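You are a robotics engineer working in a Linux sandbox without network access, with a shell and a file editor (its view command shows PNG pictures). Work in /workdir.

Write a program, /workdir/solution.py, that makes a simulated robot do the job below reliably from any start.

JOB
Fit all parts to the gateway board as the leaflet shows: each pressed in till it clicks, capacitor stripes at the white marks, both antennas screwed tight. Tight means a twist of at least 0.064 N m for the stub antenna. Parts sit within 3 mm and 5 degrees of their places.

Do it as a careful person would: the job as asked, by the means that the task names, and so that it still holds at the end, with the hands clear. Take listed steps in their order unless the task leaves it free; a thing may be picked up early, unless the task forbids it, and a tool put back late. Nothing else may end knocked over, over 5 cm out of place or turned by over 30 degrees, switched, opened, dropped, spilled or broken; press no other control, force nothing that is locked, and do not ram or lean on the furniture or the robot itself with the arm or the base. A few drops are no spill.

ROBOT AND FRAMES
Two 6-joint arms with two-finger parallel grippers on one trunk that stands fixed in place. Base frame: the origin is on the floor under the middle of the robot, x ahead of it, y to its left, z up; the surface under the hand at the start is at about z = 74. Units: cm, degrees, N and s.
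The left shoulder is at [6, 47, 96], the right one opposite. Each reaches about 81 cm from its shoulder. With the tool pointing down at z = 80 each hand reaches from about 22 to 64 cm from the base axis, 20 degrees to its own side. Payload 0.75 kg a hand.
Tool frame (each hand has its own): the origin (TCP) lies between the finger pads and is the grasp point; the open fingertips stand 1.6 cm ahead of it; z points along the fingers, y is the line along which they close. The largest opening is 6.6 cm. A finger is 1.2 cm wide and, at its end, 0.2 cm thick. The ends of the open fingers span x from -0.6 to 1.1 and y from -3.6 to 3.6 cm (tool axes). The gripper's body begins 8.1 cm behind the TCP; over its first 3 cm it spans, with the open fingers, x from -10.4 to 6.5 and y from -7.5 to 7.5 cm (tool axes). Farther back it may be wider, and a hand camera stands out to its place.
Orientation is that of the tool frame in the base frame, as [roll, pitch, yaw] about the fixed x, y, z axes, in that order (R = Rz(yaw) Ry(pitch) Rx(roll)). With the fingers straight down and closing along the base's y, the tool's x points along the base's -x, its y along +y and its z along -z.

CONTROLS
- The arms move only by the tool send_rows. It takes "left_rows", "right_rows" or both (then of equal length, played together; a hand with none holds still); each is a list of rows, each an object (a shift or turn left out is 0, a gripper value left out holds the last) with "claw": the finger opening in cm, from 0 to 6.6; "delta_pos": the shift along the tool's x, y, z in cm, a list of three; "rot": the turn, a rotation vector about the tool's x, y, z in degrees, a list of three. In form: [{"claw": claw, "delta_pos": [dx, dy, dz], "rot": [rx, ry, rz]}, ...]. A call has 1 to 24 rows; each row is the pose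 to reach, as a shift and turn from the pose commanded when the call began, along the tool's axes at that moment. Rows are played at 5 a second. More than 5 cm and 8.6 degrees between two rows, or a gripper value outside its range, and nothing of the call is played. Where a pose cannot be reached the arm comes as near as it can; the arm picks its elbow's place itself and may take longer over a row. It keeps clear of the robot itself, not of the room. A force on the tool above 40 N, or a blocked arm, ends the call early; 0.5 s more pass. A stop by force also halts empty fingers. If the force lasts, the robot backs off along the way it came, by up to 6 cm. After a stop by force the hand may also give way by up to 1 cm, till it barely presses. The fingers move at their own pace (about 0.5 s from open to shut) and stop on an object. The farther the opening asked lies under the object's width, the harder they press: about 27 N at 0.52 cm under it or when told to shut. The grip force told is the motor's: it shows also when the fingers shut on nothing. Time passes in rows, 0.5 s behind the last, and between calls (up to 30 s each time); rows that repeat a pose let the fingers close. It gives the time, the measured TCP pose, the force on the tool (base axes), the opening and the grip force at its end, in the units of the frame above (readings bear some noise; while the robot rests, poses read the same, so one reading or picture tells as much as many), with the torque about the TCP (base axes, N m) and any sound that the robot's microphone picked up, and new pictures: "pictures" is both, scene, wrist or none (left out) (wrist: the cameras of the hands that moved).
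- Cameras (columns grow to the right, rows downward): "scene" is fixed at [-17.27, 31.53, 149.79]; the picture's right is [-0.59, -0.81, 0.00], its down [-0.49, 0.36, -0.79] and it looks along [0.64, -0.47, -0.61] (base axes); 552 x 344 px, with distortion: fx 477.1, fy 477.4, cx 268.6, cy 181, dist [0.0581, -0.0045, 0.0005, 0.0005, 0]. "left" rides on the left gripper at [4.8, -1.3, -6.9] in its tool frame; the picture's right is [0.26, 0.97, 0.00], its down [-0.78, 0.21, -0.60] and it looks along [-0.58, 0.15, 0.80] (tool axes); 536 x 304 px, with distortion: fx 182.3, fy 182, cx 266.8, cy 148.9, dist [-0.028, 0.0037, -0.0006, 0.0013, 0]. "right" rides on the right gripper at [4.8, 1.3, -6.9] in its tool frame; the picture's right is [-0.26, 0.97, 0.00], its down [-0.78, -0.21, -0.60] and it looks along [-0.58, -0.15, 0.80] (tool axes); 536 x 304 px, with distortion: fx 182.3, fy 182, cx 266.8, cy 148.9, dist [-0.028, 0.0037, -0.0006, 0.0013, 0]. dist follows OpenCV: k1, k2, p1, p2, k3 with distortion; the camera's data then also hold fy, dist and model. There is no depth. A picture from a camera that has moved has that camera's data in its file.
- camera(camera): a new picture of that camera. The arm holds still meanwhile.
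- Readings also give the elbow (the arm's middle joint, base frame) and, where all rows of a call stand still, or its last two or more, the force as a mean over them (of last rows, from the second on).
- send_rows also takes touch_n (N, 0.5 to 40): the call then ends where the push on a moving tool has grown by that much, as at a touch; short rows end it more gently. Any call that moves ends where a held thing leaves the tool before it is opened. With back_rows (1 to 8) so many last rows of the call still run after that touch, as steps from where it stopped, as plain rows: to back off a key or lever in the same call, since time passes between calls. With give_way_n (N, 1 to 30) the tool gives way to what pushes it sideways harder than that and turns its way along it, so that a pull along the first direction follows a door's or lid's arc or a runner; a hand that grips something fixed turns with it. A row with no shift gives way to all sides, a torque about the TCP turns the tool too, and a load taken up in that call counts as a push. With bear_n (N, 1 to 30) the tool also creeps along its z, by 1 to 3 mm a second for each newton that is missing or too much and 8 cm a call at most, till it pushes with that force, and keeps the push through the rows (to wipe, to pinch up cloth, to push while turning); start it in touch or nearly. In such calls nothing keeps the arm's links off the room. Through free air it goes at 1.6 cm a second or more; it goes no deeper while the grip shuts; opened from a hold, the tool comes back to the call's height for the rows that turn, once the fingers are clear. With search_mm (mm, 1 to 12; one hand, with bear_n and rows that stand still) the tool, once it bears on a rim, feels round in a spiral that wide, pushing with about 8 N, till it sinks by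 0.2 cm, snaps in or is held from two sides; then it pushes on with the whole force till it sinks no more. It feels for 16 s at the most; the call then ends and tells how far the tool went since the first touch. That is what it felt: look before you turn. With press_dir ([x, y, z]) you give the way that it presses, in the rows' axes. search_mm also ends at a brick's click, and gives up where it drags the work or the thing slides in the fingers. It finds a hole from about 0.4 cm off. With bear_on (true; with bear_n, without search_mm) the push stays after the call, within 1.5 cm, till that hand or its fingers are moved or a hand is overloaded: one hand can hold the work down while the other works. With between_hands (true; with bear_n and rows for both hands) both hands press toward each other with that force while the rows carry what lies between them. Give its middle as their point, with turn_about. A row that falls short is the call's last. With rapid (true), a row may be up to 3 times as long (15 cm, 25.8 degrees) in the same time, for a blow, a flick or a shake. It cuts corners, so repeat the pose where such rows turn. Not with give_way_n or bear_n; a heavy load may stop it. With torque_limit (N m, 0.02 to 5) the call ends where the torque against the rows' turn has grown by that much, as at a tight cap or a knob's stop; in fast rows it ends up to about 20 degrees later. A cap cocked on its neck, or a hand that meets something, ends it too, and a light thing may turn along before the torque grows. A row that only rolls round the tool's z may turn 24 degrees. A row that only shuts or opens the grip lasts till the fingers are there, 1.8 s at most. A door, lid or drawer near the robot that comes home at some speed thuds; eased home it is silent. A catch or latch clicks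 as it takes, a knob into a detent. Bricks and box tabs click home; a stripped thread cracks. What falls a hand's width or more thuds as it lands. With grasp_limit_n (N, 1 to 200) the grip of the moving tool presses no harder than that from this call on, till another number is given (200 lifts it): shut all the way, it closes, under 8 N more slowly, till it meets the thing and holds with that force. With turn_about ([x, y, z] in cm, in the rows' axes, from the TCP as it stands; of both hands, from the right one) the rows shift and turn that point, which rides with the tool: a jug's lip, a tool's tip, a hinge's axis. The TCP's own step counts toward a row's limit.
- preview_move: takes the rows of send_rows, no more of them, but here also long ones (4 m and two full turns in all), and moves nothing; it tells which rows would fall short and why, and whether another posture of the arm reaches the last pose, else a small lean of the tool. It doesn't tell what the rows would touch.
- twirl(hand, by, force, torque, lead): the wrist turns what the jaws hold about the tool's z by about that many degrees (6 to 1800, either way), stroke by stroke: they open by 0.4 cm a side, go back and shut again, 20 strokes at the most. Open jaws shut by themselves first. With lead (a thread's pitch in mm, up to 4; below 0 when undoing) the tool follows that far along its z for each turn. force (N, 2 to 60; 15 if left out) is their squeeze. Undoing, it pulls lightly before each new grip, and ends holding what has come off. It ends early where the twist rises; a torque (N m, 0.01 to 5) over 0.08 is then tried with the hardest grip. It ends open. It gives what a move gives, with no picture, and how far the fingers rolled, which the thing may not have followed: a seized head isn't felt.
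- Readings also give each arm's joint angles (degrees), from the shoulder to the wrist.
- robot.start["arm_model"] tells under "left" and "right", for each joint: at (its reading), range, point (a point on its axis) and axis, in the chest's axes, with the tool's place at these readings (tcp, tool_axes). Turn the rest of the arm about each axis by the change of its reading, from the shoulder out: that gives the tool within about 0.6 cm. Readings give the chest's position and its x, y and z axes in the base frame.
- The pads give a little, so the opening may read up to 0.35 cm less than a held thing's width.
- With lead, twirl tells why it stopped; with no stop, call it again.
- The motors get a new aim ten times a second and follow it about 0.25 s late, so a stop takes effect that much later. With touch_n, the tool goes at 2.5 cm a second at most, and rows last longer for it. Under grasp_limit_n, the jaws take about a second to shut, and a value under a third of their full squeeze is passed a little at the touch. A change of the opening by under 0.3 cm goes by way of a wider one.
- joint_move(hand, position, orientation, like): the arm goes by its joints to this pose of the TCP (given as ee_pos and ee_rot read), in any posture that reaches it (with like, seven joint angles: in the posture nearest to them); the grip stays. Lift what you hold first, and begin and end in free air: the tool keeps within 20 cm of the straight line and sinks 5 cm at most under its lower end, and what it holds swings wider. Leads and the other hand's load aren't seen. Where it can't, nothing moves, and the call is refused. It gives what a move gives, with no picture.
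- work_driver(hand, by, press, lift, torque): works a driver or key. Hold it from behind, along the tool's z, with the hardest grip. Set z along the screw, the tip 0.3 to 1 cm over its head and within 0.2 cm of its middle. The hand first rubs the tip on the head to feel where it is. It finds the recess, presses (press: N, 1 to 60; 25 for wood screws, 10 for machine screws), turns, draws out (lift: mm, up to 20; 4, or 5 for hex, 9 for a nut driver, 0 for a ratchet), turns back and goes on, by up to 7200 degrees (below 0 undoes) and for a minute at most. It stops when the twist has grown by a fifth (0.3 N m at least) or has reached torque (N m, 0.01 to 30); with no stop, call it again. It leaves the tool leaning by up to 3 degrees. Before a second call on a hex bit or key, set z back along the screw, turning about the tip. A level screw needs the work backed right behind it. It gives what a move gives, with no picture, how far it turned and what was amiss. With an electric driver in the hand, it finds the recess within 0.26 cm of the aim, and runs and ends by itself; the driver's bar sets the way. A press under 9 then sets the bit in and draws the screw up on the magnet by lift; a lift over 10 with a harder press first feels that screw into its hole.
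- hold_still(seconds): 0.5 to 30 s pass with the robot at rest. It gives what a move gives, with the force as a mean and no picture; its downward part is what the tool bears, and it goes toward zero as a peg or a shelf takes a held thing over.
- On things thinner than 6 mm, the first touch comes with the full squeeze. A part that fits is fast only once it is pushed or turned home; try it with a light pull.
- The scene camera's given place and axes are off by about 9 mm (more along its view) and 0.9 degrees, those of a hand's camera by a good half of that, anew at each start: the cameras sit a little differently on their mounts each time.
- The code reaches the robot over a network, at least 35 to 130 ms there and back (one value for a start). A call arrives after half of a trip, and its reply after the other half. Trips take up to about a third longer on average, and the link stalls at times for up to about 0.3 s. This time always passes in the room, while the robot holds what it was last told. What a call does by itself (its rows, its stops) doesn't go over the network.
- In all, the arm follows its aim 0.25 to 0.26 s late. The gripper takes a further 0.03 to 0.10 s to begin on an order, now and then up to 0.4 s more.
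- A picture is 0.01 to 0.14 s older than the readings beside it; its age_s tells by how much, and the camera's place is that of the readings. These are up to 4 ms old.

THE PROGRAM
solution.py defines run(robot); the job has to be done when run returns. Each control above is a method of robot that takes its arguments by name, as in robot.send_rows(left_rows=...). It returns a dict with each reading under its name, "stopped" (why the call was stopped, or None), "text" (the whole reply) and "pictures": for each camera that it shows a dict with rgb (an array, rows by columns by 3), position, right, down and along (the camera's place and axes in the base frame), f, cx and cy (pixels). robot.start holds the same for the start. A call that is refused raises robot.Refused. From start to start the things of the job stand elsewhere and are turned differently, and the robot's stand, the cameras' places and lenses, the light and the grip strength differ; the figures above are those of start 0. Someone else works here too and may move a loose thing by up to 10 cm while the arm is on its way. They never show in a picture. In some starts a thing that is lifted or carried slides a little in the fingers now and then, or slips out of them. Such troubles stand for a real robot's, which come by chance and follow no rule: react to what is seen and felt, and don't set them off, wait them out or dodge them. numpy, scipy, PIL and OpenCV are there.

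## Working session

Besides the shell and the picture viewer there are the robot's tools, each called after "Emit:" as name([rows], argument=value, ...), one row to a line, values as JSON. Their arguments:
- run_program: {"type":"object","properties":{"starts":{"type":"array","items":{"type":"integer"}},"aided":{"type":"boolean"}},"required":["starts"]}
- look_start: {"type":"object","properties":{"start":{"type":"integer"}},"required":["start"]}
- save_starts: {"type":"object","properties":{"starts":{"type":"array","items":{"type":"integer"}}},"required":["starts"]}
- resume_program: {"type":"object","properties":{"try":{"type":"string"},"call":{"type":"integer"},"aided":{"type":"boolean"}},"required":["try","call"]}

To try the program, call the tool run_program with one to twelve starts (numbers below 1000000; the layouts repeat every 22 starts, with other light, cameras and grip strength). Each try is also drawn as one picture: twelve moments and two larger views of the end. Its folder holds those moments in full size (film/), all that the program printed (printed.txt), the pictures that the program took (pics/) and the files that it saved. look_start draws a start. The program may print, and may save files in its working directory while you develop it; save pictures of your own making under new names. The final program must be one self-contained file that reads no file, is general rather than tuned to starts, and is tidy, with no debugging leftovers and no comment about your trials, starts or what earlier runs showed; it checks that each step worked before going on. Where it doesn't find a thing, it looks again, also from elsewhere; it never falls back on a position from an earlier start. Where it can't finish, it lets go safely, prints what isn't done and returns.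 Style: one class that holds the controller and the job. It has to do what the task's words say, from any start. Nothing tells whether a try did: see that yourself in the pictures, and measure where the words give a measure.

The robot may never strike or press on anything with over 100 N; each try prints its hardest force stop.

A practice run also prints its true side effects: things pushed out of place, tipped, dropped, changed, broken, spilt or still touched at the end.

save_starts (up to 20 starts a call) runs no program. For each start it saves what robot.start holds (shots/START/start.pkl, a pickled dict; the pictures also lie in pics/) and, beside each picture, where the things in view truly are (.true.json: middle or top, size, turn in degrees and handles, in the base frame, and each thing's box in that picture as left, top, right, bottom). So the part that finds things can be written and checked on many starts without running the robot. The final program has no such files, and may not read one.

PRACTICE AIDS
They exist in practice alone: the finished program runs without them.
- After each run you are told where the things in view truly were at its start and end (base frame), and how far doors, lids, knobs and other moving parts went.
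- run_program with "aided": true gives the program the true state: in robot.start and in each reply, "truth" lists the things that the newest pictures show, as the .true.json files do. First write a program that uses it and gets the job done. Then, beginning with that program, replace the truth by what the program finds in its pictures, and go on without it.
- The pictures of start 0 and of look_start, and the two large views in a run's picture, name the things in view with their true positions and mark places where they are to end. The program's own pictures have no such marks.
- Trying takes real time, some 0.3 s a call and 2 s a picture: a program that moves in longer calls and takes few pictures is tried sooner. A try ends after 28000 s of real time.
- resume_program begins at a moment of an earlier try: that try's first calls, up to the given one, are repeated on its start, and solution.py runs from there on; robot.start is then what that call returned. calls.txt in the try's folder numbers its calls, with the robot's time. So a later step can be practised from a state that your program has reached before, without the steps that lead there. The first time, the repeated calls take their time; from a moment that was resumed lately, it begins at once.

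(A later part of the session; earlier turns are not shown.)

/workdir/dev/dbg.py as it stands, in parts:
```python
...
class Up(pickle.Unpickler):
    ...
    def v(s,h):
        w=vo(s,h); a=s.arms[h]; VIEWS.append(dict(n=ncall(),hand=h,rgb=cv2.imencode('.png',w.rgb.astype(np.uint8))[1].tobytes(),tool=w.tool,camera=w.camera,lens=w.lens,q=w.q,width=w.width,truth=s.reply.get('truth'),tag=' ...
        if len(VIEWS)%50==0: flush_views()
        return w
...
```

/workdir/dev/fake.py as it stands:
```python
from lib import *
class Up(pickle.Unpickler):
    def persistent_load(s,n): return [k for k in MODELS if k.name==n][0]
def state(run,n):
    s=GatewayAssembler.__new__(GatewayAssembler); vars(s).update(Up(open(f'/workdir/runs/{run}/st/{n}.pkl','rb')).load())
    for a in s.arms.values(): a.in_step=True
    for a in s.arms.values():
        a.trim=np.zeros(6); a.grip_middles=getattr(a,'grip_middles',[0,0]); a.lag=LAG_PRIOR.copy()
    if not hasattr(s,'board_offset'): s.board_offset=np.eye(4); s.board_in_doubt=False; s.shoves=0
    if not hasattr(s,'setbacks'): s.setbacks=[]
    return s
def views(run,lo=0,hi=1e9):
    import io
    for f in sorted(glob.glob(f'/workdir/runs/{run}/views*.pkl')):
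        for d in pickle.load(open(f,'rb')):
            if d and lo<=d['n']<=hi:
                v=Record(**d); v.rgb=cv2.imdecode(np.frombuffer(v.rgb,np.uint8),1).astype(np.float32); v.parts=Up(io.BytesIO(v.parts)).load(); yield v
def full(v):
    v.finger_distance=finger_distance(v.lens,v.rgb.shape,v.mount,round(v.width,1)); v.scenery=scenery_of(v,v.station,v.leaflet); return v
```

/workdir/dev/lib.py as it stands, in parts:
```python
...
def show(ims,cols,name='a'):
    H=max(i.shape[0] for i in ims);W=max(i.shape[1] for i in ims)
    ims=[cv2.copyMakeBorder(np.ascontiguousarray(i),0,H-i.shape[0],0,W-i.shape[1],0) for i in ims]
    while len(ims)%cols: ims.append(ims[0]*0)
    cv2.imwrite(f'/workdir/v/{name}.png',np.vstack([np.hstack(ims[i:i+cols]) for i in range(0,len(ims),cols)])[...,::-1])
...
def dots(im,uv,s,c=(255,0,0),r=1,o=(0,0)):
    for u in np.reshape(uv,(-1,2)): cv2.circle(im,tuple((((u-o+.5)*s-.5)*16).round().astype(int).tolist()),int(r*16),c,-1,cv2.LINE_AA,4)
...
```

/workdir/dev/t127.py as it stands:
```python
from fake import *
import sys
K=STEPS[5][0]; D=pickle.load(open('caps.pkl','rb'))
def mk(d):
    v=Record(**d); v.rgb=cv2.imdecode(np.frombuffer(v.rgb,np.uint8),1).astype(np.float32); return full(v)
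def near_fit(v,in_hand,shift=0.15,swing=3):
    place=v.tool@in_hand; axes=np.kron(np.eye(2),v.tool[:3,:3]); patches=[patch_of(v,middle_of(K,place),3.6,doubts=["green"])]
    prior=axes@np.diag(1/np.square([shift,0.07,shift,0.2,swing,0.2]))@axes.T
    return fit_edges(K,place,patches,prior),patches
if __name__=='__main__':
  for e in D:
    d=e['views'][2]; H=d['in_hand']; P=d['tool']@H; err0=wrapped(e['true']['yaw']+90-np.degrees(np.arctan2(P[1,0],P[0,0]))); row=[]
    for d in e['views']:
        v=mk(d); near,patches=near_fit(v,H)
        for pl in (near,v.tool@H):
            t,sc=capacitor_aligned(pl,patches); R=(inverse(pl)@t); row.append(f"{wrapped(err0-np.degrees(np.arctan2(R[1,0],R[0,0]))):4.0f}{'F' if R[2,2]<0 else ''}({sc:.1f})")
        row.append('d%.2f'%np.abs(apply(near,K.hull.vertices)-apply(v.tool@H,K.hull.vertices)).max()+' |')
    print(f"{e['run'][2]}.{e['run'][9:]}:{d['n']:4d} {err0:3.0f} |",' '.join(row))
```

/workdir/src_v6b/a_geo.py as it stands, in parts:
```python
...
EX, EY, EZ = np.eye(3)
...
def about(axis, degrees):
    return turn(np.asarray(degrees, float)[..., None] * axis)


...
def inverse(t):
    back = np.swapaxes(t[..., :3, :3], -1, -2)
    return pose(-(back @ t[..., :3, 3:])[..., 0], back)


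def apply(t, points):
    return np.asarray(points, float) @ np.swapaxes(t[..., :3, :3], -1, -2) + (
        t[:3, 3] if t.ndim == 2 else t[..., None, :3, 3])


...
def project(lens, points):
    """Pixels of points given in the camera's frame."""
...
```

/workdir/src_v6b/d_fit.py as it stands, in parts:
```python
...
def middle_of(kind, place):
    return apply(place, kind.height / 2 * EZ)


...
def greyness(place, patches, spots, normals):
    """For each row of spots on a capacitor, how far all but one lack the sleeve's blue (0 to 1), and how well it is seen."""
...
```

View /workdir/v/a.png

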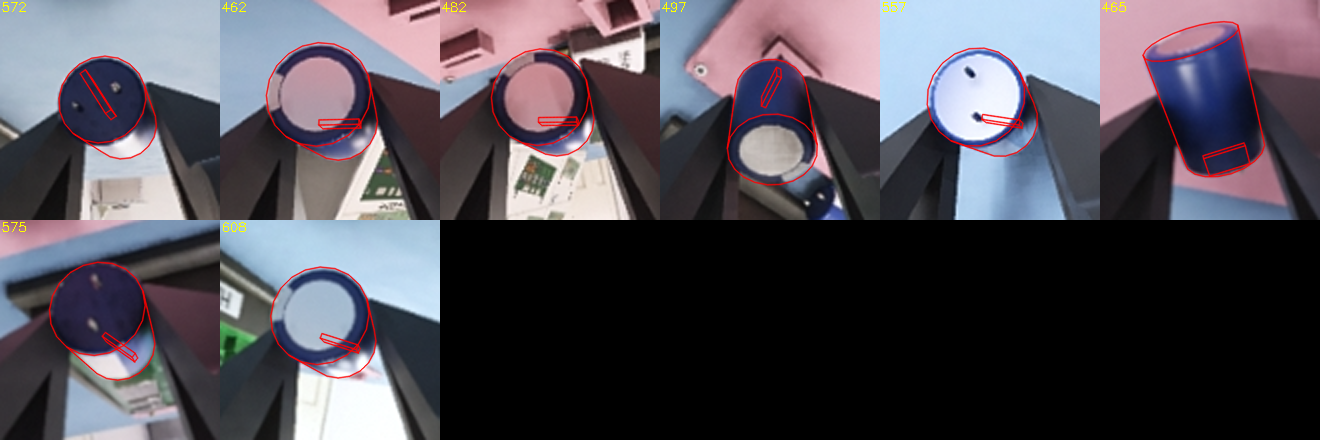

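```bash
cd /workdir/dev; cat > t128.py <<'E'
from t127 import *
T=[]
for run,n in (('028_start27',643),('028_start26',497),('028_start22',572),('028_start34',465)):
    V=list(views(run,n,n+12)); v=full(V[0]); H=[p for p in V[1].parts if p.state=='held'][0].in_hand
    place,patches=near_fit(v,H)
    angles=np.arange(0,360,12); outward=about(EZ,angles)@-EX; radii=outward[:,None]*np.linspace(0,1,6)[:,None]
    ring=0.78*outward[:,None]+0.28*radii+3.57*EZ; side=1.07*outward[:,None]+np.outer(np.linspace(1,3.2,6),EZ)
    a=greyness(place,patches,ring,EZ); b=greyness(place,patches,side,outward)
    f=lambda x:''.join(str(int(min(9,10*y))) for y in x)
    print(n,'ring',f(a[0]),f(a[1]),'\n    side',f(b[0]),f(b[1]))
    L=inverse(v.camera)@place; c=project(v.lens,middle_of(K,L)).astype(int); o=np.maximum(c-50,0); t=big(v.rgb[o[1]:o[1]+100,o[0]:o[0]+100],4)
    dots(t,project(v.lens,apply(L,ring[:,[0,5]].reshape(-1,3))),4,(255,0,0),1,o); dots(t,project(v.lens,apply(L,np.r_[ring[0],side[0]])),4,(255,255,0),2,o); dots(t,project(v.lens,apply(L,ring[3])),4,(0,255,0),2,o)
    T.append(t)
show(T,4)
E
python t128.py
```

```text
643 ring 999999999863000000000000323059 999999999999999999999999999999 
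    side 000000000000000000000000000000 000000000000002456665310000000
497 ring 999599999642200000000000000147 999999999999999999999999999999 
    side 000000000000011000000000000000 000000000000024677765300000000
572 ring 000000000000000000000000000000 000000000000000000000000000000 
    side 110000000000000000000000000001 110000000000000000000000000011
465 ring 222222222222222210000000000012 222222222222222223333333333332 
    side 000000000000000000000000000000 000000000000000003799999999720
```

View /workdir/v/a.png

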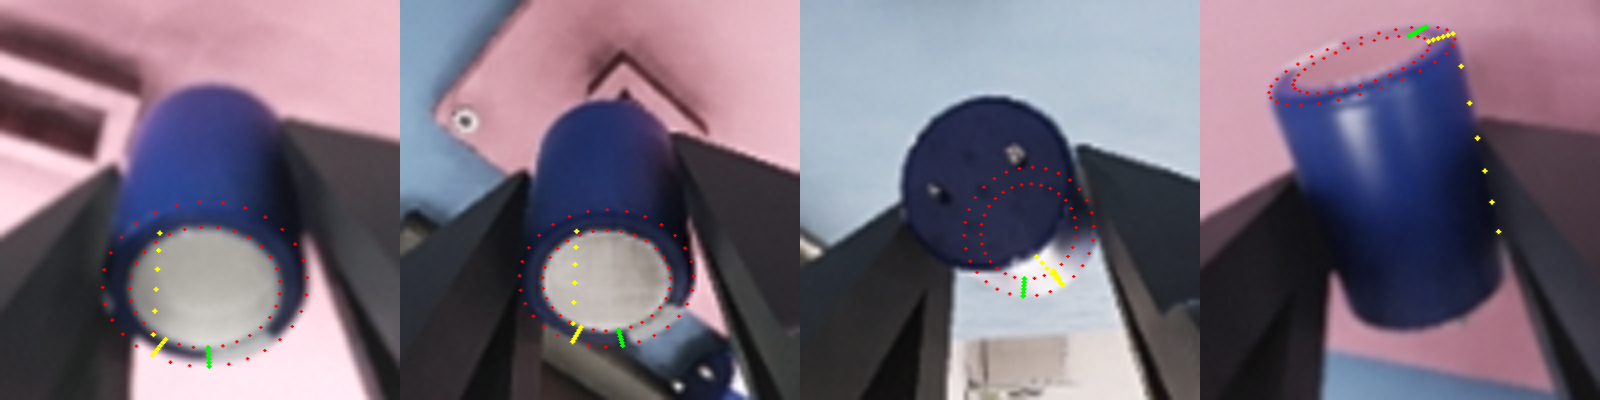

